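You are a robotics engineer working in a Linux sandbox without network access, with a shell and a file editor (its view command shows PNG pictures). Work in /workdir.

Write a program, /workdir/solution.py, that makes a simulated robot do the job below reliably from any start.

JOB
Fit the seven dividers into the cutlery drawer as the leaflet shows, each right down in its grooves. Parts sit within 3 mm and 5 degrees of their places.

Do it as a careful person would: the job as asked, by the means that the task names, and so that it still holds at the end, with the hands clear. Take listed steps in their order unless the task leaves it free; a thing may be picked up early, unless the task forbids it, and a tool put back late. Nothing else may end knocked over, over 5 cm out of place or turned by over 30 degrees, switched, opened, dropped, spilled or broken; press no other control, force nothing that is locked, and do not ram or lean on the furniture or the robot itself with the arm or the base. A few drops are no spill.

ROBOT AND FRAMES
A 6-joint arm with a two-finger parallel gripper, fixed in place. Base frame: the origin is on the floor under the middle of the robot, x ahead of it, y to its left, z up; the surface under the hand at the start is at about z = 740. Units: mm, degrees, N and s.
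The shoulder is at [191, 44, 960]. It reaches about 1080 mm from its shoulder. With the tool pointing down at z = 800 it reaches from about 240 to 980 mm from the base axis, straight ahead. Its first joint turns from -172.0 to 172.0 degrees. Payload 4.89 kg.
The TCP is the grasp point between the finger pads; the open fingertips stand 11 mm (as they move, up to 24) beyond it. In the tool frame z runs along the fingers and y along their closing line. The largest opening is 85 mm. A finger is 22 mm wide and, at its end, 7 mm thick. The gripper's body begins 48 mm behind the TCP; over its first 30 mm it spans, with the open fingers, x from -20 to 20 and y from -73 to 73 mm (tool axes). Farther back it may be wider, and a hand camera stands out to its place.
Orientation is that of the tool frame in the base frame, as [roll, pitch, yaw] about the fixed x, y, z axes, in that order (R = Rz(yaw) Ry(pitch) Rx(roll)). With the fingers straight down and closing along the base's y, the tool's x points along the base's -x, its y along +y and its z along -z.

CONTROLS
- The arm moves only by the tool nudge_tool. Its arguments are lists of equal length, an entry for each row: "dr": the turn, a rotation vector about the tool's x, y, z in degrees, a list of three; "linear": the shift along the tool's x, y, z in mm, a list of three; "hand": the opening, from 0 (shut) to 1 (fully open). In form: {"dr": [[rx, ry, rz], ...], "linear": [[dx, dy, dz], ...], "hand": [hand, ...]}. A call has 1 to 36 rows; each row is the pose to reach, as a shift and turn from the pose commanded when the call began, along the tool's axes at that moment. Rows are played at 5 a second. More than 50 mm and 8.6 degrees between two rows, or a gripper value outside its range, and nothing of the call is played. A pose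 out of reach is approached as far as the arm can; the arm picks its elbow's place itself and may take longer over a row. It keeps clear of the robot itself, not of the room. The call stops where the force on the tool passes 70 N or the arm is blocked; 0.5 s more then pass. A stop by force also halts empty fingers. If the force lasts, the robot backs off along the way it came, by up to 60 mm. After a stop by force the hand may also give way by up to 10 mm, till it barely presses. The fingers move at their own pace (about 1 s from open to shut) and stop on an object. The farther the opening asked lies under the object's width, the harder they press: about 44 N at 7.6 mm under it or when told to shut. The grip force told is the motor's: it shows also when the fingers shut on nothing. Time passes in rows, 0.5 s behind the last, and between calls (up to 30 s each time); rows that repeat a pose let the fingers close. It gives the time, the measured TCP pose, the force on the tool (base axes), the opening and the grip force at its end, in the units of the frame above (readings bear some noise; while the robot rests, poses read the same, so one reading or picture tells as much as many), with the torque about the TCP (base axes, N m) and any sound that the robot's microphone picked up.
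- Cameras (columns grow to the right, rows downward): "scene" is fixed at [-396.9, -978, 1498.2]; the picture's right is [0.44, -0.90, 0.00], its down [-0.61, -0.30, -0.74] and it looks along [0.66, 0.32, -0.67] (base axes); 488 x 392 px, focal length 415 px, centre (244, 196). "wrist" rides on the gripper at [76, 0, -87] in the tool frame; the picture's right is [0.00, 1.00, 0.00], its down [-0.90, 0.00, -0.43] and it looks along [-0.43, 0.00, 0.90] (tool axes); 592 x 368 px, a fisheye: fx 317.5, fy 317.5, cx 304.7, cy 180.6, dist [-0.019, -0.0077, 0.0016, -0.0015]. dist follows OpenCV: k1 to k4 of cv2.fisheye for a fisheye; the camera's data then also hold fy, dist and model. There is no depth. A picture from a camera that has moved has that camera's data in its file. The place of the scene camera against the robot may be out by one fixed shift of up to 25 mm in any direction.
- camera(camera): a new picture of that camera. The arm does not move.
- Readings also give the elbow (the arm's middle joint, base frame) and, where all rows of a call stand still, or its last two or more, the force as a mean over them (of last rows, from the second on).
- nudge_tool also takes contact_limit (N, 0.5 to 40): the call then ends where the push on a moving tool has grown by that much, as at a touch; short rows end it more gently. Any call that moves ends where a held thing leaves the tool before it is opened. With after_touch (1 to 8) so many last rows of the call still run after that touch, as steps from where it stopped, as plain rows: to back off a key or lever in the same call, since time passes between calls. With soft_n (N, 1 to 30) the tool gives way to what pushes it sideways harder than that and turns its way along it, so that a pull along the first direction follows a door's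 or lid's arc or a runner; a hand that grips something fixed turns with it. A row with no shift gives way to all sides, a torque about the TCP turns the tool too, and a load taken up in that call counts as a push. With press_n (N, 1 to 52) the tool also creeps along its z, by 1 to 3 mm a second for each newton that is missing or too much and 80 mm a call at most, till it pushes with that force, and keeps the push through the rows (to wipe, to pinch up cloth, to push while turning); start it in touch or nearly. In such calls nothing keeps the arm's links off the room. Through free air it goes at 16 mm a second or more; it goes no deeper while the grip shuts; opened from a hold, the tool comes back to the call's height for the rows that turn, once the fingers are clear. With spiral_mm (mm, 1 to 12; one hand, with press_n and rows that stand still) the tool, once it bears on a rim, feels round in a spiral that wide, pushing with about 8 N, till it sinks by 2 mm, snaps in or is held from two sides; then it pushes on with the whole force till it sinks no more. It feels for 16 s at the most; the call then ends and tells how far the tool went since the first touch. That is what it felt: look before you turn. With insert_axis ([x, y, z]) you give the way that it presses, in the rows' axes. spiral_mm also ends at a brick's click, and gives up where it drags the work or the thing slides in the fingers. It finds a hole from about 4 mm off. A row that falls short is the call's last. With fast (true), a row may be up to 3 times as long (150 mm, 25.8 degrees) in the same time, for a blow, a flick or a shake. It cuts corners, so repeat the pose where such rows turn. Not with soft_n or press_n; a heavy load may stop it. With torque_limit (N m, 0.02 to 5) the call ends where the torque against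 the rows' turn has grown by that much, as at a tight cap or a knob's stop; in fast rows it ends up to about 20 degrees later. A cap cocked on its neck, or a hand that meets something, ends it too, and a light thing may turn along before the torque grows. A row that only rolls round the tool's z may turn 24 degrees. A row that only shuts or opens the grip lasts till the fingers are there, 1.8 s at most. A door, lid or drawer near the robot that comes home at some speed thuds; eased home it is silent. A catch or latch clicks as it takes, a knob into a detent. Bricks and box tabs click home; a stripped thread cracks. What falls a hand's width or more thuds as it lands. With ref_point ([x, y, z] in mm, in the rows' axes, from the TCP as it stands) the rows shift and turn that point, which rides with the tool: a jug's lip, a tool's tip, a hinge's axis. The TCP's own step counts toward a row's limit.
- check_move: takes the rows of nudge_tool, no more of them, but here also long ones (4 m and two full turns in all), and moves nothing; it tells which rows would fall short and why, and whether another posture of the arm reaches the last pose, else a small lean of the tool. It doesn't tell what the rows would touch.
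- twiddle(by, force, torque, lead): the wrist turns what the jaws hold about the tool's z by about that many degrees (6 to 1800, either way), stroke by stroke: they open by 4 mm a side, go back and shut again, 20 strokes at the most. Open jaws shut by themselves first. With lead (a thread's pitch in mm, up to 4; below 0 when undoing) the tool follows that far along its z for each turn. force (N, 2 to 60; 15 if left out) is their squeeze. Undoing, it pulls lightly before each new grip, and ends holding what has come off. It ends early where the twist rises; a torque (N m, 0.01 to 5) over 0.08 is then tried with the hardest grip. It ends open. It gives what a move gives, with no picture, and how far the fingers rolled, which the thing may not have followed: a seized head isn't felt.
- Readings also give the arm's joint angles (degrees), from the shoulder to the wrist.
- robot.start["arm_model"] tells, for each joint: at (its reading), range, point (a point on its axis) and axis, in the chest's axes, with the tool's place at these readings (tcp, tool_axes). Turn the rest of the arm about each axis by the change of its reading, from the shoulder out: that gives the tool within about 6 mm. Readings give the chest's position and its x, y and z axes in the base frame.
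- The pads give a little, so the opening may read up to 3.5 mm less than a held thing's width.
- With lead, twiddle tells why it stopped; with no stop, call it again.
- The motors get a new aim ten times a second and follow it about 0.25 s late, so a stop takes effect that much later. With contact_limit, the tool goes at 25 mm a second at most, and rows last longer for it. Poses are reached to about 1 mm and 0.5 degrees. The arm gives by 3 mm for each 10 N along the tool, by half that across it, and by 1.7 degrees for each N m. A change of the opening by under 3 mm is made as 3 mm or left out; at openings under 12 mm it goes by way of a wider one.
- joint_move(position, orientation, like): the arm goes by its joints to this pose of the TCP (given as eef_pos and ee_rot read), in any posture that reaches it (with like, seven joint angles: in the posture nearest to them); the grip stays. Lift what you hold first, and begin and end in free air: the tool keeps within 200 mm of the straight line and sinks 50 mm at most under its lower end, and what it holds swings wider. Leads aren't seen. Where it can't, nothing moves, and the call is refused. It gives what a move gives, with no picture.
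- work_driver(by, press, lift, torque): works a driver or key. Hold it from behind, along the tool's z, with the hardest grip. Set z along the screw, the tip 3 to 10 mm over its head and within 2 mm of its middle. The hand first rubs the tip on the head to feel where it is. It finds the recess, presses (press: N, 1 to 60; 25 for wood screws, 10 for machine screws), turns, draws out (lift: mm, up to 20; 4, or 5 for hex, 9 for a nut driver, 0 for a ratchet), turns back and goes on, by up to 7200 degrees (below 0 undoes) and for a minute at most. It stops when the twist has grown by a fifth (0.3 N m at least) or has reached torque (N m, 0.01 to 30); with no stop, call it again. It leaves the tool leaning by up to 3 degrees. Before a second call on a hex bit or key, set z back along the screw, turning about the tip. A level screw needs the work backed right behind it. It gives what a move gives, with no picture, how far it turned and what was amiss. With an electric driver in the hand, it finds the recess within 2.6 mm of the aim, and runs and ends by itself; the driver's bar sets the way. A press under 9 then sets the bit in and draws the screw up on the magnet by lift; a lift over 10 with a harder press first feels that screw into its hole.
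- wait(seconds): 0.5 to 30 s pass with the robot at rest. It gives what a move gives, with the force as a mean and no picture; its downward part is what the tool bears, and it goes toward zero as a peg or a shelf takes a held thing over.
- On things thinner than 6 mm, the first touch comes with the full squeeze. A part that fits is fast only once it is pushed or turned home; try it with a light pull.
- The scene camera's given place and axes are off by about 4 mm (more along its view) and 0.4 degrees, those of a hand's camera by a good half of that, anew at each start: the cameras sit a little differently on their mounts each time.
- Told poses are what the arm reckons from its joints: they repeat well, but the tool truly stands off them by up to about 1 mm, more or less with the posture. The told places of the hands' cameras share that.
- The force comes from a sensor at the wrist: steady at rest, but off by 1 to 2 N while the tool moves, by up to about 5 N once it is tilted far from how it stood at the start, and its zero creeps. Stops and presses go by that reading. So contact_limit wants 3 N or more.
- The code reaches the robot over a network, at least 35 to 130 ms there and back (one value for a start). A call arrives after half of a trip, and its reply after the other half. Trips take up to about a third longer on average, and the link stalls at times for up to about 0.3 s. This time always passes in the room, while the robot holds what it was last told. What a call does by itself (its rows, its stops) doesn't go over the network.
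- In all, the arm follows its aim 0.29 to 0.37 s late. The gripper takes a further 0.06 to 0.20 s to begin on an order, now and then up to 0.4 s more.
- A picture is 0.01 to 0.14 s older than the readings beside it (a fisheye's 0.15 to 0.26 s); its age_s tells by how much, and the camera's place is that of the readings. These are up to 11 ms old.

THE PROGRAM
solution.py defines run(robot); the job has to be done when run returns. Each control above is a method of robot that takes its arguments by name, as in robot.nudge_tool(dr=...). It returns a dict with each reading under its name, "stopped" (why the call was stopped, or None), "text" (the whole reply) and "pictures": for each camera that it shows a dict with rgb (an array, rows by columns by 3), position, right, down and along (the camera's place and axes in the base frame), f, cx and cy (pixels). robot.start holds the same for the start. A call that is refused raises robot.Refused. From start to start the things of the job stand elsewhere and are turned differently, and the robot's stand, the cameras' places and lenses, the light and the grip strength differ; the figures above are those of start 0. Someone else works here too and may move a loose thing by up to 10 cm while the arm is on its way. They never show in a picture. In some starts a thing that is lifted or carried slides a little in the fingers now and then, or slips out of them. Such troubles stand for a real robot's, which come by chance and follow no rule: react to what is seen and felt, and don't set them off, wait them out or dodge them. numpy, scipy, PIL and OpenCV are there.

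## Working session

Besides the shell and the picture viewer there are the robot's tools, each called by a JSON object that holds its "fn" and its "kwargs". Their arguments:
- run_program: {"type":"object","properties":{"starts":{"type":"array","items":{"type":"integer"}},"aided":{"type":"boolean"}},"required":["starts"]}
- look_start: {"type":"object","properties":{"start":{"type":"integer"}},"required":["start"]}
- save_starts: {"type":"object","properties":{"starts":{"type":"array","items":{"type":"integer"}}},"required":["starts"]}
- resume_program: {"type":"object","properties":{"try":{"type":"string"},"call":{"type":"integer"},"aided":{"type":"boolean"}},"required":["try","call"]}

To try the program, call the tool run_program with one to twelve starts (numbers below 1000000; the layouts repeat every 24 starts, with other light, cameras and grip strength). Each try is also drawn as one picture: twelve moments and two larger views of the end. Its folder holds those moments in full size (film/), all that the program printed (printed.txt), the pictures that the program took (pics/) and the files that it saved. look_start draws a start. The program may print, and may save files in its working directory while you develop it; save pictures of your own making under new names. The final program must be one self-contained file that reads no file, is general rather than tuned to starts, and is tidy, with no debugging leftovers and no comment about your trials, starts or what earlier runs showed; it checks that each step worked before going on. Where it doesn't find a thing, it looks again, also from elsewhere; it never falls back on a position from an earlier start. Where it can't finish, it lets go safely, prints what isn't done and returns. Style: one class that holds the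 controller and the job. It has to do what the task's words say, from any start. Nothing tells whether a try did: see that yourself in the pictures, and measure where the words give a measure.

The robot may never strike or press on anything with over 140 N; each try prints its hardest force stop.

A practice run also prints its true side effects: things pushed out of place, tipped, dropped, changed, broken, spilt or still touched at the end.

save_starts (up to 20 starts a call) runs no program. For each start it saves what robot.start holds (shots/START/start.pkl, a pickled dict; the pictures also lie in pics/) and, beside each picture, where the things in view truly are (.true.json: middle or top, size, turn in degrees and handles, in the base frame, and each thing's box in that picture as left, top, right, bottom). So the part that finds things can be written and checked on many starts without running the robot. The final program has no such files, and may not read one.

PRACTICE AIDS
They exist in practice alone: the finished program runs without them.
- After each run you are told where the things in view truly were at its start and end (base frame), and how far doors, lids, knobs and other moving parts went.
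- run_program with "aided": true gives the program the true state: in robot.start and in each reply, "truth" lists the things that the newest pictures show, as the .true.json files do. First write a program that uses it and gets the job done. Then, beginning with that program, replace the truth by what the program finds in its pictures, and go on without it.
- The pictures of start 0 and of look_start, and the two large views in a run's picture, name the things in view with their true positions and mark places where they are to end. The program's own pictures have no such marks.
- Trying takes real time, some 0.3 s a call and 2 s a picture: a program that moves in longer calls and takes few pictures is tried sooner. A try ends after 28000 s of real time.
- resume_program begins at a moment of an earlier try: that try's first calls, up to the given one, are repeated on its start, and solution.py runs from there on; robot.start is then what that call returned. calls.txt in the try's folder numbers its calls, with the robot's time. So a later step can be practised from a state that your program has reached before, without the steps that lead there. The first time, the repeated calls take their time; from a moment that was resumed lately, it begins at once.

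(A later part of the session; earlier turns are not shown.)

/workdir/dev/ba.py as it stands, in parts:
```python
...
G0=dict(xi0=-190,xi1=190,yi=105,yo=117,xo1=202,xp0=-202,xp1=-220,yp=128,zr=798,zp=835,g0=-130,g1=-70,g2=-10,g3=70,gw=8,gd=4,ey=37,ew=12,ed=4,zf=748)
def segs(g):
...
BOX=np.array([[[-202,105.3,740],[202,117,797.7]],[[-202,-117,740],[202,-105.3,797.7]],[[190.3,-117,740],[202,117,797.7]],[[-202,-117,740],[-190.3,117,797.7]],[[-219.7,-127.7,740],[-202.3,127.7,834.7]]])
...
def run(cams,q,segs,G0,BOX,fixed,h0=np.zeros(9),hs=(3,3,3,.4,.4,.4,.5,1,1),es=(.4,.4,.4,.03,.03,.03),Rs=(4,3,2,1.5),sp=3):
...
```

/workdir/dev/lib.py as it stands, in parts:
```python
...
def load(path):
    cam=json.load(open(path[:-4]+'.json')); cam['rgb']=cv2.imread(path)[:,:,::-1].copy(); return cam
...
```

View /workdir/dev/a.png

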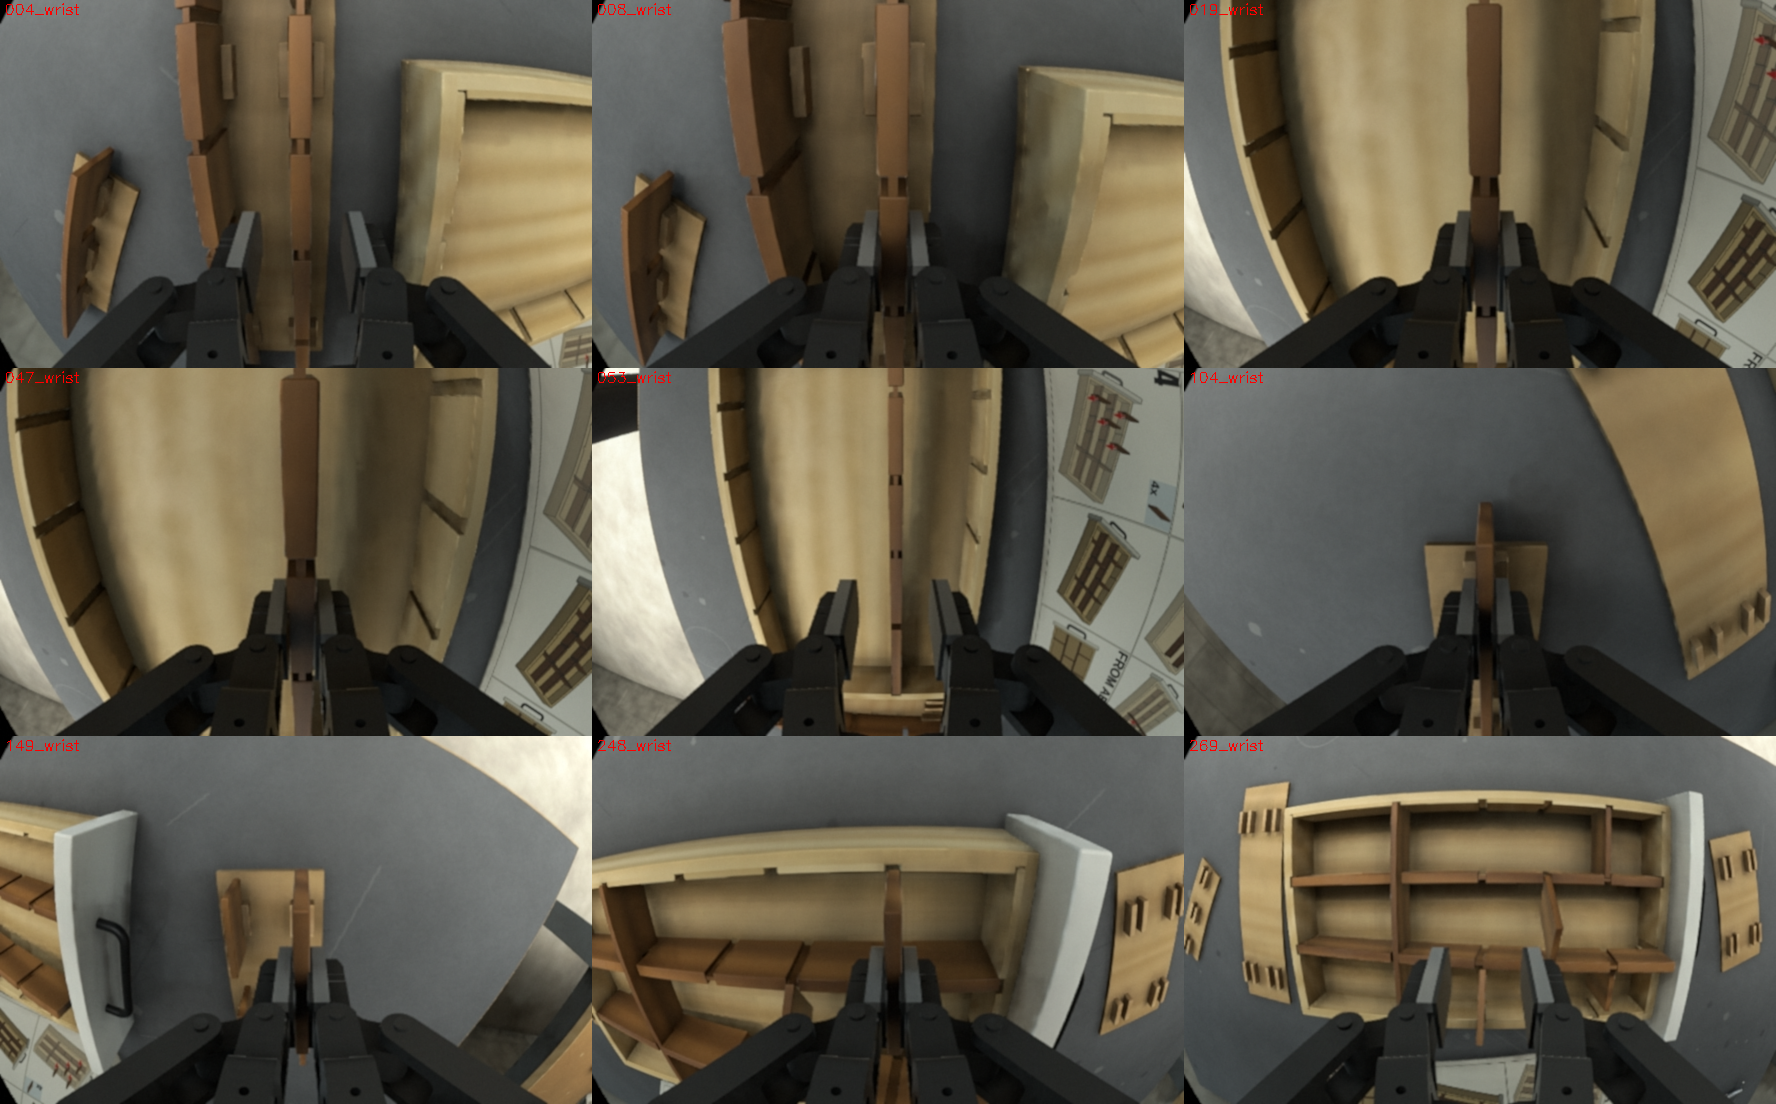

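```bash
cd /workdir
cat > dev/ba3.py <<'E'
import sys; sys.path.insert(0,'dev')
from ba import *
def segs2(g):
    S,N=segs(g)
    for i,n in enumerate(N):
        if n in('yi','xi','gs'): S[i,:,2]=g['zl']
        if n in('gv','ev'): S[i,0,2]=g['zl']-1
        if n in('gd','ed'): S[i,:,2]=g['zg']
    return S,N
cams=[load(f) for f in sorted(glob.glob('runs/005_start0/pics/0*_wrist.png'))][1:33]
q,g,h,e=run(cams,[355.5,-620,-131.2],segs2,dict(G0,zl=799,zr=799.6,zg=799.6,gw=7.4,ew=11.4,gd=3.5,ed=3.5,ey=36.67),BOX,['xo1','zf'],hs=(3,3,3,.4,.4,.4,.001,.001,.001),Rs=(3,2,1.5))
ims=[]
for f,box in (('runs/004_start0/pics/043_wrist.png',(180,0,300,90)),('runs/008_start0/pics/248_wrist.png',(240,100,360,190)),('runs/008_start0/pics/047_wrist.png',(0,110,120,200)),('runs/005_start0/pics/126_wrist.png',(120,60,240,150)),('runs/008_start0/pics/104_wrist.png',(240,120,360,210)),('runs/008_start0/pics/019_wrist.png',(240,140,360,230))):
    im=cv2.imread(f)[box[1]:box[3],box[0]:box[2]]; ims.append(cv2.resize(cv2.convertScaleAbs(im,alpha=1.5),None,fx=4.5,fy=4.5,interpolation=cv2.INTER_CUBIC))
cv2.imwrite('dev/a.png',np.vstack([np.hstack(ims[:3]),np.hstack(ims[3:])]))
E
python3 dev/ba3.py
```

```text
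3 16795 med 0.2620827263373656
2 17706 med 0.2012381298729397
1.5 17422 med 0.1901946695577813
q [ 355.49 -620.08 -131.22] 
h [ 1.38  0.68 -1.72  0.03  0.05  0.1   0.   -0.   -0.  ]
{'xi0': -189.68, 'xi1': 190.35, 'yi': 105.33, 'yo': 116.89, 'xo1': 202.0, 'xp0': -201.81, 'xp1': -219.64, 'yp': 127.75, 'zr': 799.5, 'zp': 834.53, 'g0': -129.73, 'g1': -69.77, 'g2': -9.84, 'g3': 70.17, 'gw': 7.62, 'gd': 3.47, 'ey': 36.61, 'ew': 11.58, 'ed': 3.57, 'zf': 748.0, 'zl': 799.71, 'zg': 799.52}
arm err rms [0.146 0.117 0.145 0.005 0.005 0.012]
{'xpb': (756, 0.62), 'gd': (146, 0.18), 'gs': (303, 0.26), 'gv': (2669, 0.26), 'xo': (1085, 0.19), 'xp': (1763, 0.16), 'yp': (45, 0.13), 'ev': (1456, 0.36), 'ed': (105, 0.19), 'yi': (3280, 0.2), 'yo': (4464, 0.13), 'xi': (1350, 0.2)}
```

View /workdir/dev/a.png

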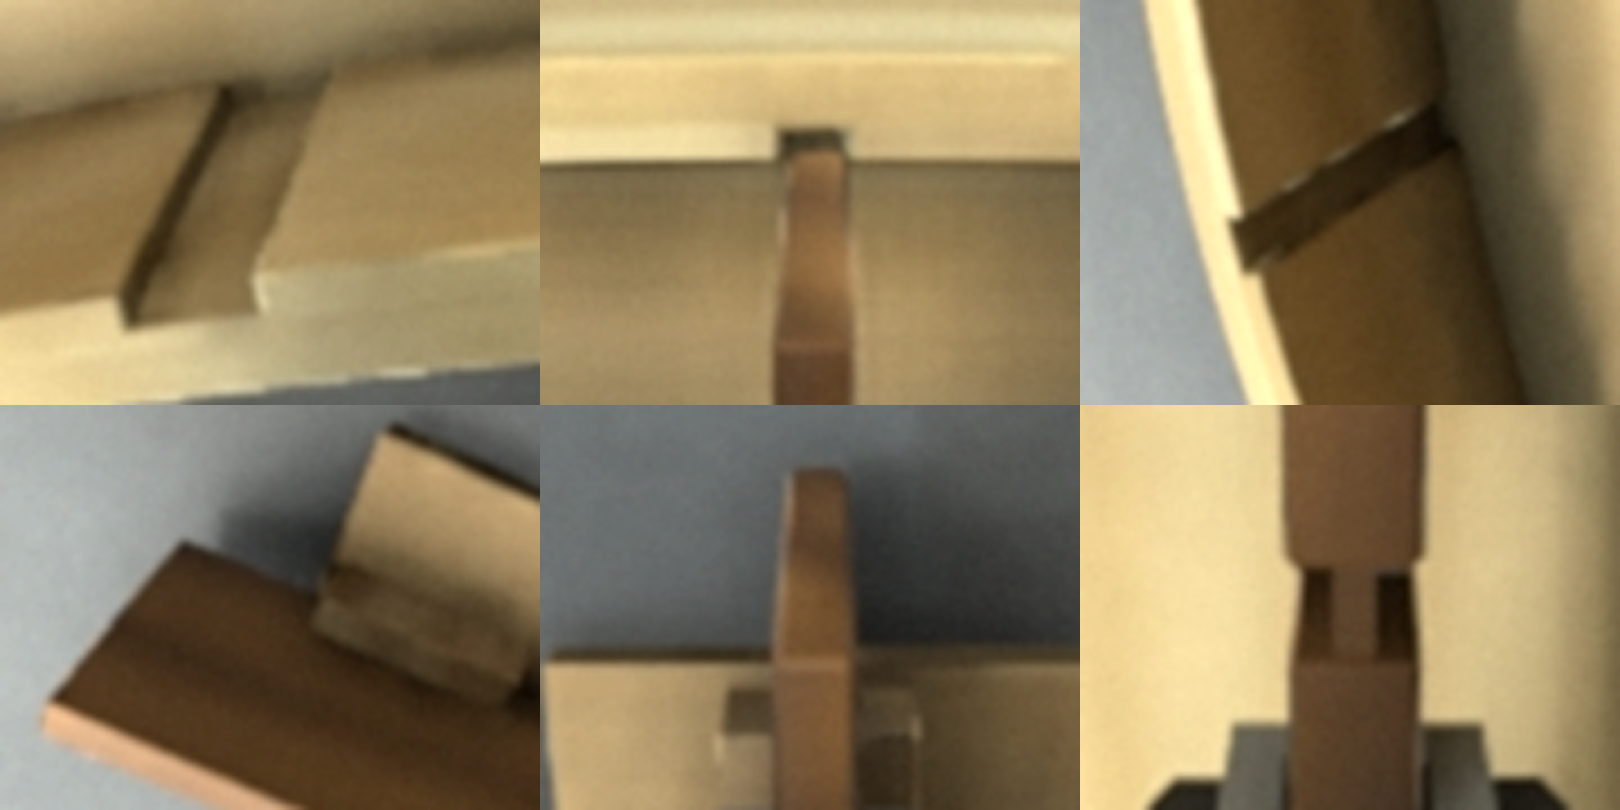

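```bash
cd /workdir && ls dev runs shots | head -100 && cat dev/lib.py dev/base.py
```

```text
dev:
a.png
b.png
ba.py
ba0.pkl
ba2.py
ba3.py
base.py
c.png
leaf.py
lib.py
m.py
mont.py
mont0.png
mont1.png
q.py
q2.py
rect.py
z790.png
z795.png
z800.png
z805.png

runs:
002_start1
004_start0
005_start0
006_start1
007_start1
008_start0

shots:
0
1
10
11
12
13
14
15
16
17
18
19
2
20
21
22
23
3
4
5
6
7
8
9
import numpy as np, cv2, json, pickle
from scipy.spatial.transform import Rotation as Rot
def ray(cam,uv):
    uv=np.atleast_2d(np.array(uv,float))
    if 'dist' in cam:
        K=np.array([[cam['f'],0,cam['cx']],[0,cam['fy'],cam['cy']],[0,0,1]])
        n=cv2.fisheye.undistortPoints(uv.reshape(-1,1,2),K,np.array(cam['dist'],float)).reshape(-1,2)
    else:
        n=(uv-[cam['cx'],cam['cy']])/cam['f']
    return n[:,:1]*np.array(cam['right'])+n[:,1:]*np.array(cam['down'])+np.array(cam['along'])
def hit(cam,uv,z):
    d=ray(cam,uv); p=np.array(cam['position'])
    return p+d*((z-p[2])/d[:,2:3])
def proj(cam,P):
    P=np.asarray(P,float)
    d=P-np.array(cam['position'])
    x=d@np.array(cam['right']);y=d@np.array(cam['down']);z=d@np.array(cam['along'])
    if 'dist' in cam:
        r=np.hypot(x,y)+1e-9; th=np.arctan2(r,z);k=cam['dist'];t2=th*th
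        td=th*(1+t2*(k[0]+t2*(k[1]+t2*(k[2]+t2*k[3]))))
        return np.stack([cam['cx']+cam['f']*td*x/r,cam['cy']+cam['fy']*td*y/r],-1)
    return np.stack([cam['cx']+cam['f']*x/z,cam['cy']+cam['f']*y/z],-1)
def load(path):
    cam=json.load(open(path[:-4]+'.json')); cam['rgb']=cv2.imread(path)[:,:,::-1].copy(); return cam
def warp(cam,o,ex,ey,w,h,res,interp=cv2.INTER_CUBIC):
    u=(np.arange(int(w/res))+.5)*res-w/2; v=(np.arange(int(h/res))+.5)*res-h/2
    P=np.array(o,float)+u[None,:,None]*np.array(ex)+v[:,None,None]*np.array(ey)
    m=proj(cam,P).astype(np.float32)
    return cv2.remap(cam['rgb'],m[...,0],m[...,1],interp)
import numpy as np, pickle
from scipy.spatial.transform import Rotation as Rot
CAM=np.array([76,0,-87.]); AL=np.array([-0.4286,0,0.9035])
def Rof(e): return Rot.from_euler('xyz',e,degrees=True).as_matrix()
def down(yaw,pitch=0):
    c,s=np.cos(np.radians(yaw)),np.sin(np.radians(yaw))
    return np.array([[c,s,0],[s,-c,0],[0,0,-1.]])@Rot.from_euler('y',pitch,degrees=True).as_matrix()
def ik(p,R):
    W=p-242*R[:,2]-[60,0,960]
    j1=np.arctan2(W[1],W[0])-np.arcsin(133.6/np.hypot(W[0],W[1]))
    r=np.array([np.cos(j1),np.sin(j1),0]); n=np.array([-r[1],r[0],0])
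    a=np.cross(R[:,2],n); a/=np.linalg.norm(a)
    V=W-100*a
    return np.hypot(V@r,V[2]), np.degrees(np.arctan2(a@R[:,1],-a@R[:,0]))
class J:
    def __init__(s,robot):
        s.r=robot; s.p=np.array(robot.start['eef_pos']); s.R=Rof(robot.start['ee_rot']); s.h=1.0; s.o=robot.start
    def rows(s,poses,quiet=False,**kw):
        for i in range(0,len(poses),36):
            ch=poses[i:i+36]
            o=s.r.nudge_tool(dr=[list(Rot.from_matrix(s.R.T@R).as_rotvec(degrees=True)) for p,R in ch],linear=[list(np.round(s.R.T@(p-s.p),1)) for p,R in ch],hand=[s.h]*len(ch),**kw)
            s.p,s.R=s.p+s.R@np.round(s.R.T@(ch[-1][0]-s.p),1),ch[-1][1]; s.o=o
            e=np.array(o['eef_pos'])-s.p; er=Rot.from_matrix(Rof(o['ee_rot'])@s.R.T).as_rotvec(degrees=True)
            extra=[l for l in o['text'].split('\n') if l.split(':')[0] not in ('clock','eef_pos','ee_rot','ft_force','mean force','ft_torque','width','grasp_force','joint angles','elbow','chest position','chest axes',"joints allow a turn about the tool's z of")]
            if not quiet: print(o['clock'],o['eef_pos'],o['ee_rot'],'err',np.round(e,2),np.round(er,2),'F',o['ft_force'],o.get('mean force'),'T',o['ft_torque'],'w',o['width'],o['grasp_force'],o['stopped'],extra)
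            if o['stopped'] or 'out of reach' in o['text']:
                s.p=np.array(o['eef_pos']); s.R=Rof(o['ee_rot']); break
        return o
    def go(s,p,R,h=None,step=45,hold=2,**kw):
        if h is not None: s.h=h
        p=np.array(p,float)
        w=Rot.from_matrix(s.R.T@R).as_rotvec(degrees=True)
        j0=ik(s.p,s.R)[1]; j1=ik(p,R)[1]
        y0=np.degrees(np.arctan2(-s.R[0,1],s.R[1,1]))+180; y1=np.degrees(np.arctan2(-R[0,1],R[1,1]))+180
        dy=(y1-y0+180)%360-180
        daz=np.degrees(np.arctan2(p[1],p[0]-60)-np.arctan2(s.p[1],s.p[0]-60))
        dy+=360*np.round((daz-(j1-j0)-dy)/360)
        T0=down(y0).T@s.R; T1=down(y1).T@R; tw=Rot.from_matrix(T0.T@T1).as_rotvec()
        n=int(max(1,np.ceil(np.linalg.norm(p-s.p)/step),np.ceil((abs(dy)+np.degrees(np.linalg.norm(tw)))/8)))
        poses=[(s.p+(p-s.p)*k,down(y0+dy*k)@T0@Rot.from_rotvec(tw*k).as_matrix()) for k in np.arange(1,n+1)/n]
        out=None
        for i in range(0,n,20):
            ch=poses[i:i+20]
            out=s.rows(ch+([ch[-1]]*hold if i+20>=n else []),**kw)
            if out['stopped']: break
        return out
    def look(s,target,dist,yaw,pitch):
        R=down(yaw,pitch)
        p=np.array(target)-dist*(R@AL)-R@CAM
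        d,j7=ik(p,R)
        if d>810 or abs(j7)>173: print('skip',target,dist,yaw,pitch,d,j7); return
        s.go(p,R,hold=3)
        return s.r.camera(camera='wrist')
```

```bash
cd /workdir && cat dev/ba.py dev/ba2.py && cat solution.py | tail -90
```

```text
import sys; sys.path.insert(0,'dev')
from lib import *
from scipy.optimize import least_squares
from scipy.ndimage import map_coordinates
import glob
G0=dict(xi0=-190,xi1=190,yi=105,yo=117,xo1=202,xp0=-202,xp1=-220,yp=128,zr=798,zp=835,g0=-130,g1=-70,g2=-10,g3=70,gw=8,gd=4,ey=37,ew=12,ed=4,zf=748)
def segs(g):
    S=[];z=g['zr'];N=[]
    def add(a,b,n): S.append((a,b));N.append(n)
    gs=[g['g0'],g['g1'],g['g2'],g['g3']];h=g['gw']/2
    for s in (1,-1):
        add((g['xp0'],s*g['yo'],z),(g['xo1'],s*g['yo'],z),'yo')
        xs=[g['xi0']]+[x+d for x in gs for d in(-h,h)]+[g['xi1']]
        for i in range(0,10,2): add((xs[i],s*g['yi'],z),(xs[i+1],s*g['yi'],z),'yi')
        for x in gs:
            add((x-h,s*(g['yi']+g['gd']),z),(x+h,s*(g['yi']+g['gd']),z),'gd')
            for d in (-h,h):
                add((x+d,s*g['yi'],z),(x+d,s*g['yi'],g['zf']+8),'gv')
                add((x+d,s*g['yi'],z),(x+d,s*(g['yi']+g['gd']),z),'gs')
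        add((g['xp0'],s*g['yp'],g['zp']),(g['xp1'],s*g['yp'],g['zp']),'yp')
    add((g['xo1'],-g['yo'],z),(g['xo1'],g['yo'],z),'xo')
    for x in (g['xp0'],g['xp1']): add((x,-g['yp'],g['zp']),(x,g['yp'],g['zp']),'xp')
    add((g['xp0'],-g['yo'],z),(g['xp0'],g['yo'],z),'xpb')
    h=g['ew']/2;ys=[-g['yi'],-g['ey']-h,-g['ey']+h,g['ey']-h,g['ey']+h,g['yi']]
    for x,s in ((g['xi0'],-1),(g['xi1'],1)):
        for i in (0,2,4): add((x,ys[i],z),(x,ys[i+1],z),'xi')
        for i in (1,3): add((x+s*g['ed'],ys[i],z),(x+s*g['ed'],ys[i+1],z),'ed')
        for i in (1,2,3,4): add((x,ys[i],z),(x,ys[i],g['zf']+8),'ev')
    return np.array(S,float),N
BOX=np.array([[[-202,105.3,740],[202,117,797.7]],[[-202,-117,740],[202,-105.3,797.7]],[[190.3,-117,740],[202,117,797.7]],[[-202,-117,740],[-190.3,117,797.7]],[[-219.7,-127.7,740],[-202.3,127.7,834.7]]])
def occl(P,c,B):
    d=c-P; inv=1/np.where(abs(d)<1e-9,1e-9,d)
    t0=(B[None,:,0]-P[:,None])*inv[:,None];t1=(B[None,:,1]-P[:,None])*inv[:,None]
    lo=np.minimum(t0,t1).max(2);hi=np.maximum(t0,t1).min(2)
    return ((hi>lo)&(hi>1e-3)&(lo<1)).any(1)
FM=np.zeros((368,592),np.uint8)
cv2.fillPoly(FM,[np.array([[0,310],[60,282],[115,282],[165,220],[202,220],[208,300],[200,355],[395,355],[398,220],[432,220],[482,282],[545,282],[592,330],[592,368],[0,368]])],1)
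def measure(img,uv,n,R):
    t=np.stack([-n[:,1],n[:,0]],1); s=np.arange(-R-1,R+1.01,0.25)
    pts=uv[:,None,None]+s[None,:,None,None]*n[:,None,None]+np.array([-1,0,1.])[None,None,:,None]*t[:,None,None]
    m=pts.reshape(len(uv),-1,2).astype(np.float32)
    pr=cv2.remap(img,m[...,0],m[...,1],cv2.INTER_CUBIC).reshape(len(uv),len(s),3,3).mean(2)
    g=np.linalg.norm(pr[:,6:]-pr[:,:-6],axis=2); s=s[3:-3]
    pk=(g[:,1:-1]>=g[:,2:])&(g[:,1:-1]>g[:,:-2])
    k=np.argmax(g[:,1:-1]*pk*np.exp(-(s[1:-1]/R)**2),1)+1; i=np.arange(len(uv))
    a,b,c=g[i,k-1],g[i,k],g[i,k+1]
    return s[k]+0.25*0.5*(a-c)/(a-2*b+c-1e-9), b*pk[i,k-1]
def adj(cam,h,e):
    # h: mount error in camera axes (t, rotvec deg) ; e: arm error in base axes
    A=np.stack([cam['right'],cam['down'],cam['along']],1); u,_,v=np.linalg.svd(A);A=u@v
    p=np.array(cam['position'])+A@h[:3]+e[:3]
    A=Rot.from_rotvec(e[3:],degrees=True).as_matrix()@A@Rot.from_rotvec(h[3:6],degrees=True).as_matrix()
    return dict(cam,position=p,right=A[:,0],down=A[:,1],along=A[:,2],f=cam['f']*(1+h[6]/100),fy=cam['fy']*(1+h[6]/100),cx=cam['cx']+h[7],cy=cam['cy']+h[8])
def world(P,q):
    c,s=np.cos(np.radians(q[2])),np.sin(np.radians(q[2]))
    return P@np.array([[c,s,0],[-s,c,0],[0,0,1]])+[q[0],q[1],0]
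def local(p,q):
    return world(np.array(p)-[q[0],q[1],0],[0,0,-q[2]])
def run(cams,q,segs,G0,BOX,fixed,h0=np.zeros(9),hs=(3,3,3,.4,.4,.4,.5,1,1),es=(.4,.4,.4,.03,.03,.03),Rs=(4,3,2,1.5),sp=3):
    keys=[k for k in G0 if k not in fixed]; nk=len(keys)
    x=np.r_[q,[G0[k] for k in keys],h0,np.zeros(6*len(cams))]
    def un(x): return x[:3],dict(G0,**dict(zip(keys,x[3:3+nk]))),x[3+nk:12+nk],x[12+nk:].reshape(-1,6)
    x0=x.copy(); sig=np.r_[100,100,100,[5]*nk,hs,np.tile(es,len(cams))]
    for R in Rs:
        q,g,h,e=un(x);S,N=segs(g);L=np.linalg.norm(S[:,1]-S[:,0],axis=1)
        idx=np.concatenate([[i]*max(1,int(l/sp)-1) for i,l in enumerate(L)]);fr=np.concatenate([(np.arange(max(1,int(l/sp)-1))+1)/(max(1,int(l/sp)-1)+1) for l in L])
        pts=lambda S:S[idx,0]+(S[idx,1]-S[idx,0])*fr[:,None]
        obs=[]
        for k,c in enumerate(cams):
            cc=adj(c,h,e[k]);P=pts(S);uv=proj(cc,world(P,q));t=proj(cc,world(P+(S[idx,1]-S[idx,0])/L[idx,None],q))-uv
            ln=np.linalg.norm(t,axis=1);t/=ln[:,None]+1e-9;n=np.stack([-t[:,1],t[:,0]],1)
            ok=(uv[:,0]>6)&(uv[:,0]<585)&(uv[:,1]>6)&(uv[:,1]<361)&~occl(P,local(cc['position'],q),BOX)&(ln>0.45)
            ok[ok]&=FM[uv[ok,1].astype(int),uv[ok,0].astype(int)]==0
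            w=np.where(ok)[0]
            d,s=measure(c['rgb'].astype(np.float32),uv[w],n[w],R);gd=s>12;w=w[gd]
            obs.append((w,uv[w]+n[w]*d[gd,None],n[w],np.minimum(s[gd]/50,1)))
        def res(x,ks=None):
            q,g,h,e=un(x);P=world(pts(segs(g)[0]),q)
            return [((proj(adj(cams[k],h,e[k]),P[obs[k][0]])-obs[k][1])*obs[k][2]).sum(1) for k in (ks or range(len(cams)))]
        for it in range(4):
            r0=res(x);r=np.concatenate(r0);off=np.r_[0,np.cumsum([len(a) for a in r0])];Jm=np.zeros((len(r),len(x)))
            for i in range(len(x)):
                y=x.copy();y[i]+=1e-3
                if i<12+nk: Jm[:,i]=(np.concatenate(res(y))-r)/1e-3
                else:
                    k=(i-12-nk)//6;Jm[off[k]:off[k+1],i]=(res(y,[k])[0]-r0[k])/1e-3
            w=np.concatenate([o[3] for o in obs])**2/(1+(r/(R/5))**2)**2/0.6**2
            x=x-np.linalg.solve(Jm.T@(Jm*w[:,None])+np.diag(1/sig**2),Jm.T@(w*r)+(x-x0)/sig**2)
        print(R,len(r),'med',np.median(abs(r)))
    q,g,h,e=un(x);names=np.array(N)[idx][np.concatenate([o[0] for o in obs])]
    print('q',q.round(2),'\nh',h.round(2));print({k:round(float(v),2) for k,v in g.items()});print('arm err rms',e.std(0).round(3))
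    print({n:(int((names==n).sum()),round(float(np.median(abs(r[names==n]))),2)) for n in set(N) if (names==n).any()})
    return q,g,h,e
if __name__=='__main__':
    cams=[load(f) for f in sorted(glob.glob('runs/005_start0/pics/0*_wrist.png'))][1:33]
    q,g,h,e=run(cams,[355,-621.6,-131.2],segs,G0,BOX,['xo1','zf'])
    np.set_printoptions(suppress=True,linewidth=150)
    print(np.c_[[c['position'] for c in cams],e].round(2)[:24])
    pickle.dump((q,g,h),open('dev/ba0.pkl','wb'))
import sys; sys.path.insert(0,'dev')
from ba import *
q0,g0,h=pickle.load(open('dev/ba0.pkl','rb'))
L=lambda ns:[load('runs/005_start0/pics/%03d_wrist.png'%i) for i in ns]
def lsegs(g):
    S=[];N=[];z=g['z']
    def add(a,b,n): S.append((a,b));N.append(n)
    gs=[g['g0'],g['g1'],g['g2'],g['g3']];t=g['t']/2;l=g['l']/2
    ws=[g['gw']]*3+[g['nw']]
    xs=[-l]+[x+d*w/2 for x,w in zip(gs,ws) for d in(-1,1)]+[l]
    for s in (1,-1):
        for i in range(0,10,2): add((xs[i],s*t,z),(xs[i+1],s*t,z),'top')
        for i in (1,3,5): add((xs[i],s*(t-g['gd']),z),(xs[i+1],s*(t-g['gd']),z),'gd')
        for i in range(10): add((xs[i],s*t,z),(xs[i],s*t,z-(20 if i in(7,8) else 32)),'v')
    for i in (0,7,8,9): add((xs[i],-t,z),(xs[i],t,z),'end')
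    return np.array(S,float),N
def psegs(g):
    S=[];N=[];z=g['z'];t=g['t']/2;l=g['l']/2
    def add(a,b,n): S.append((a,b));N.append(n)
    for s in (1,-1):
        add((-l,s*t,z),(l,s*t,z),'top'); add((s*l,-t,z),(s*l,t,z),'end')
        for x in (-l,l): add((x,s*t,z),(x,s*t,z-36),'v')
    return np.array(S,float),N
hs=[1e-3]*9
cams=L([90,92,94,97,101,103,105,108,113,115,118,120])
for c,dy in (((167,-813),-48),((132,-846),48)):
    ql,gl,_,_=run(cams,[c[0],c[1],-46],lsegs,dict(z=792,g0=-130,g1=-70,g2=-10,g3=70,t=10,l=385,gw=7.6,nw=7.6,gd=3),np.array([[[-192,-4.7,746],[192,4.7,791.5]],[[-192,dy-5,746],[192,dy+5,792]]]),[],h,hs,(.15,.15,.15,.01,.01,.01),sp=1.5,Rs=(3,2,1.5,1.5))
run(L([124,126,90,97]),[57,-966,-78],psegs,dict(z=792,t=6,l=214),np.array([[[-106.5,-2.7,746],[106.5,2.7,791.5]]]),[],h,hs,(.15,.15,.15,.01,.01,.01),sp=1.5,Rs=(3,2,1.5,1.5))
for c in ((551,-285),(650,-331),(528,-333),(627,-380)):
  run(L([130,132,135,138,141,143]),[*c,-25],psegs,dict(z=792,t=6,l=69),np.array([[[-34,-2.7,746],[34,2.7,791.5]]]),[],h,hs,(.15,.15,.15,.01,.01,.01),sp=1.5,Rs=(3,2,1.5))
# zooms
def zoom(cams,q,x,y,z,w=40,hh=30):
    a=np.radians(q[2]);ex=np.array([np.cos(a),np.sin(a),0]);ey=np.array([-ex[1],ex[0],0])
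    out=[]
    for c in cams:
        im=warp(adj(c,h,np.zeros(6)),world(np.array([x,y,z]),q),ex,-ey,w,hh,0.1)[:,:,::-1].copy()
        for u in range(0,w*10+1,20): cv2.line(im,(u,0),(u,12 if (u-w*5)%100 else 25),(0,0,255))
        for u in range(-140,150,20): cv2.line(im,(0,hh*5+u),(12 if u%100 else 25,hh*5+u),(0,0,255))
        out.append(im)
    return np.hstack(out)
r=[zoom(L([94,105,108,115]),ql,-10,0,791.6),zoom(L([97,105,108,118]),ql,70,0,791.6),zoom(L([13,31,33,55]),q0,-10,-108,799.6),zoom(L([38,40,59,62]),q0,193,36.7,799.6)]
cv2.imwrite('dev/a.png',np.vstack(r))
import numpy as np, pickle
from scipy.spatial.transform import Rotation as Rot
CAM=np.array([76,0,-87.]); AL=np.array([-0.4286,0,0.9035])
def Rof(e): return Rot.from_euler('xyz',e,degrees=True).as_matrix()
def down(yaw,pitch=0):
    c,s=np.cos(np.radians(yaw)),np.sin(np.radians(yaw))
    return np.array([[c,s,0],[s,-c,0],[0,0,-1.]])@Rot.from_euler('y',pitch,degrees=True).as_matrix()
def ik(p,R):
    W=p-242*R[:,2]-[60,0,960]
    j1=np.arctan2(W[1],W[0])-np.arcsin(133.6/np.hypot(W[0],W[1]))
    r=np.array([np.cos(j1),np.sin(j1),0]); n=np.array([-r[1],r[0],0])
    a=np.cross(R[:,2],n); a/=np.linalg.norm(a)
    V=W-100*a
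    return np.hypot(V@r,V[2]), np.degrees(np.arctan2(a@R[:,1],-a@R[:,0]))
class J:
    def __init__(s,robot):
        s.r=robot; s.p=np.array(robot.start['eef_pos']); s.R=Rof(robot.start['ee_rot']); s.h=1.0; s.o=robot.start
    def rows(s,poses,quiet=False,**kw):
        for i in range(0,len(poses),36):
            ch=poses[i:i+36]
            o=s.r.nudge_tool(dr=[list(Rot.from_matrix(s.R.T@R).as_rotvec(degrees=True)) for p,R in ch],linear=[list(np.round(s.R.T@(p-s.p),1)) for p,R in ch],hand=[s.h]*len(ch),**kw)
            s.p,s.R=s.p+s.R@np.round(s.R.T@(ch[-1][0]-s.p),1),ch[-1][1]; s.o=o
            e=np.array(o['eef_pos'])-s.p; er=Rot.from_matrix(Rof(o['ee_rot'])@s.R.T).as_rotvec(degrees=True)
            extra=[l for l in o['text'].split('\n') if l.split(':')[0] not in ('clock','eef_pos','ee_rot','ft_force','mean force','ft_torque','width','grasp_force','joint angles','elbow','chest position','chest axes',"joints allow a turn about the tool's z of")]
            if not quiet: print(o['clock'],o['eef_pos'],o['ee_rot'],'err',np.round(e,2),np.round(er,2),'F',o['ft_force'],o.get('mean force'),'T',o['ft_torque'],'w',o['width'],o['grasp_force'],o['stopped'],extra)
            if o['stopped'] or 'out of reach' in o['text']:
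                s.p=np.array(o['eef_pos']); s.R=Rof(o['ee_rot']); break
        return o
    def go(s,p,R,h=None,step=45,hold=2,**kw):
        if h is not None: s.h=h
        p=np.array(p,float)
        w=Rot.from_matrix(s.R.T@R).as_rotvec(degrees=True)
        j0=ik(s.p,s.R)[1]; j1=ik(p,R)[1]
        y0=np.degrees(np.arctan2(-s.R[0,1],s.R[1,1]))+180; y1=np.degrees(np.arctan2(-R[0,1],R[1,1]))+180
        dy=(y1-y0+180)%360-180
        daz=np.degrees(np.arctan2(p[1],p[0]-60)-np.arctan2(s.p[1],s.p[0]-60))
        dy+=360*np.round((daz-(j1-j0)-dy)/360)
        T0=down(y0).T@s.R; T1=down(y1).T@R; tw=Rot.from_matrix(T0.T@T1).as_rotvec()
        n=int(max(1,np.ceil(np.linalg.norm(p-s.p)/step),np.ceil((abs(dy)+np.degrees(np.linalg.norm(tw)))/8)))
        poses=[(s.p+(p-s.p)*k,down(y0+dy*k)@T0@Rot.from_rotvec(tw*k).as_matrix()) for k in np.arange(1,n+1)/n]
        out=None
        for i in range(0,n,20):
            ch=poses[i:i+20]
            out=s.rows(ch+([ch[-1]]*hold if i+20>=n else []),**kw)
            if out['stopped']: break
        return out
    def look(s,target,dist,yaw,pitch):
        R=down(yaw,pitch)
        p=np.array(target)-dist*(R@AL)-R@CAM
        d,j7=ik(p,R)
        if d>810 or abs(j7)>173: print('skip',target,dist,yaw,pitch,d,j7); return
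        s.go(p,R,hold=3)
        return s.r.camera(camera='wrist')
def u(a): return np.array([np.cos(np.radians(a)),np.sin(np.radians(a)),0])
def run(robot):
    j=J(robot); Z=np.array([0,0,1.])
    D=np.array([355.52,-620.07,0]); A=-131.22
    parts=[('long',(167.62,-811.78),-45.82,-40,(0,36.67,0)),('long',(133.2,-845.41),-45.82,-40,(0,-36.67,0)),
           ('cross',(57.8,-965.25),-77.99,-72,(70,0,90)),
           ('short',(551.54,-283.43),-25.1,0,(-130,73.6,90)),('short',(528.29,-332.35),-25.1,0,(-10,73.6,90)),('short',(650.83,-330.08),-25.1,0,(-70,0,90)),('short',(627.37,-379.33),-25.1,0,(-130,-73.6,90))]
    for kind,c,a,g,(x,y,b) in parts:
        print('=====',kind,x,y)
        R=down(a+180); p=np.r_[c,794]+g*u(a)
        j.go(p+Z*90-u(a)*40,R,h=0.4,quiet=True); robot.camera(camera='wrist')
        j.go(p+Z*40,R,quiet=True); robot.camera(camera='wrist')
        j.go(p,R,step=10)
        j.go(p,R,h=0,hold=4); robot.camera(camera='wrist')
        j.go(p+Z*20,R,step=8); 
        j.go(p+Z*110-u(a)*40,R,step=30,quiet=True); robot.camera(camera='wrist')
        R=down(A+b+180); t=D+x*u(A)+y*u(A+90)+g*u(A+b)
        j.go(np.r_[j.p[:2]*0.9,904],R,step=30,quiet=True)
        j.go(t+Z*904,R,step=30,quiet=True); robot.camera(camera='wrist')
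        j.go(t+Z*852,R,step=20); robot.camera(camera='wrist')
        f0=j.o['mean force'][2]
        for z in (848,846,842,840,838,830,820,817,815,805,798,796,794,792):
            o=j.go(t+Z*z,R,step=4)
            if o['mean force'][2]-f0>2.0 and z>800:
                for amp in (1,2,3):
                    ps=[(t+Z*z+amp*s*R[:,1]+amp*0.5*k*R[:,0],R) for s,k in((.5,0),(1,0),(1,0),(0,0),(-1,0),(-1,0),(0,0),(0,1),(0,1),(0,-1),(0,-1),(0,0),(0,0),(0,0),(0,0))]
                    print('  wiggle',amp,end=' ');o=j.rows(ps)
                    if o['mean force'][2]-f0<1.5: break
                else: print('STUCK'); break
            if o['mean force'][2]-f0>5: break
        robot.camera(camera='wrist')
        j.go(j.p,R,h=0.35,hold=4)
        j.go(j.p+Z*40,R,step=15,quiet=True); robot.camera(camera='wrist')
        j.go(j.p+Z*90,R,quiet=True); robot.camera(camera='wrist')
    j.look([365,-610,790],300,139,15)
```

```bash
cd /workdir && cat dev/m.py && python3 dev/m.py dev/a.png 1.0 3 shots/0/pics/000_scene.png shots/7/pics/000_scene.png shots/10/pics/000_scene.png shots/13/pics/000_scene.png shots/19/pics/000_scene.png shots/4/pics/000_scene.png; ls shots/0 shots/0/pics; python3 -c "
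import json;print(json.dumps(json.load(open('shots/0/pics/000_scene.true.json')))[:3500])"
```

```text
import sys,cv2,numpy as np
# usage: m.py out scale cols files...
out,sc,cols=sys.argv[1],float(sys.argv[2]),int(sys.argv[3])
ims=[]
for f in sys.argv[4:]:
    im=cv2.imread(f); im=cv2.resize(im,None,fx=sc,fy=sc,interpolation=cv2.INTER_CUBIC if sc>=1 else cv2.INTER_AREA)
    cv2.putText(im,f.split('/')[-1][:-4],(4,14),0,0.5,(0,0,255),1); ims.append(im)
H=max(i.shape[0] for i in ims);W=max(i.shape[1] for i in ims)
ims=[cv2.copyMakeBorder(i,0,H-i.shape[0],0,W-i.shape[1],0) for i in ims]
while len(ims)%cols: ims.append(ims[0]*0)
cv2.imwrite(out,np.vstack([np.hstack(ims[i:i+cols]) for i in range(0,len(ims),cols)]))
shots/0:
pics
start.pkl

shots/0/pics:
000_scene.json
000_scene.png
000_scene.true.json
000_wrist.json
000_wrist.png
000_wrist.true.json
{"time_s": 0.0, "things": [{"name": "cutlery drawer", "centre": [372.0, -602.0, 787.0], "size": [456.0, 256.0, 95.0], "yaw": -131.0, "tilt": 0, "foot_top_z": [740.0, 835.0], "handles": [[517.0, -436.0, 800.0]], "box": [176, 114, 328, 263]}, {"name": "long divider", "centre": [167.0, -813.0, 769.0], "size": [385.0, 10.0, 46.0], "yaw": -46.0, "tilt": 0, "foot_top_z": [746.0, 792.0], "box": [203, 234, 371, 293]}, {"name": "long divider", "centre": [132.0, -846.0, 769.0], "size": [385.0, 10.0, 46.0], "yaw": -46.0, "tilt": 0, "foot_top_z": [746.0, 792.0], "box": [209, 249, 382, 312]}, {"name": "cross divider", "centre": [57.0, -966.0, 769.0], "size": [6.0, 214.0, 46.0], "yaw": -168.0, "tilt": 0, "foot_top_z": [746.0, 792.0], "box": [288, 312, 406, 352]}, {"name": "short divider", "centre": [551.0, -285.0, 769.0], "size": [6.0, 69.0, 46.0], "yaw": -115.0, "tilt": 0, "foot_top_z": [746.0, 792.0], "box": [170, 110, 190, 130]}, {"name":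 "short divider", "centre": [650.0, -331.0, 769.0], "size": [6.0, 69.0, 46.0], "yaw": -115.0, "tilt": 0, "foot_top_z": [746.0, 792.0], "box": [199, 100, 217, 118]}, {"name": "short divider", "centre": [528.0, -333.0, 769.0], "size": [6.0, 69.0, 46.0], "yaw": -115.0, "tilt": 0, "foot_top_z": [746.0, 792.0], "box": [179, 117, 199, 132]}, {"name": "short divider", "centre": [627.0, -380.0, 769.0], "size": [6.0, 69.0, 46.0], "yaw": -115.0, "tilt": 0, "foot_top_z": [746.0, 792.0], "box": [209, 106, 227, 125]}, {"name": "divider rack", "centre": [589.0, -332.0, 749.0], "size": [90.0, 190.0, 18.0], "yaw": -115.0, "tilt": 0, "foot_top_z": [740.0, 758.0], "box": [168, 113, 231, 137]}]}
```

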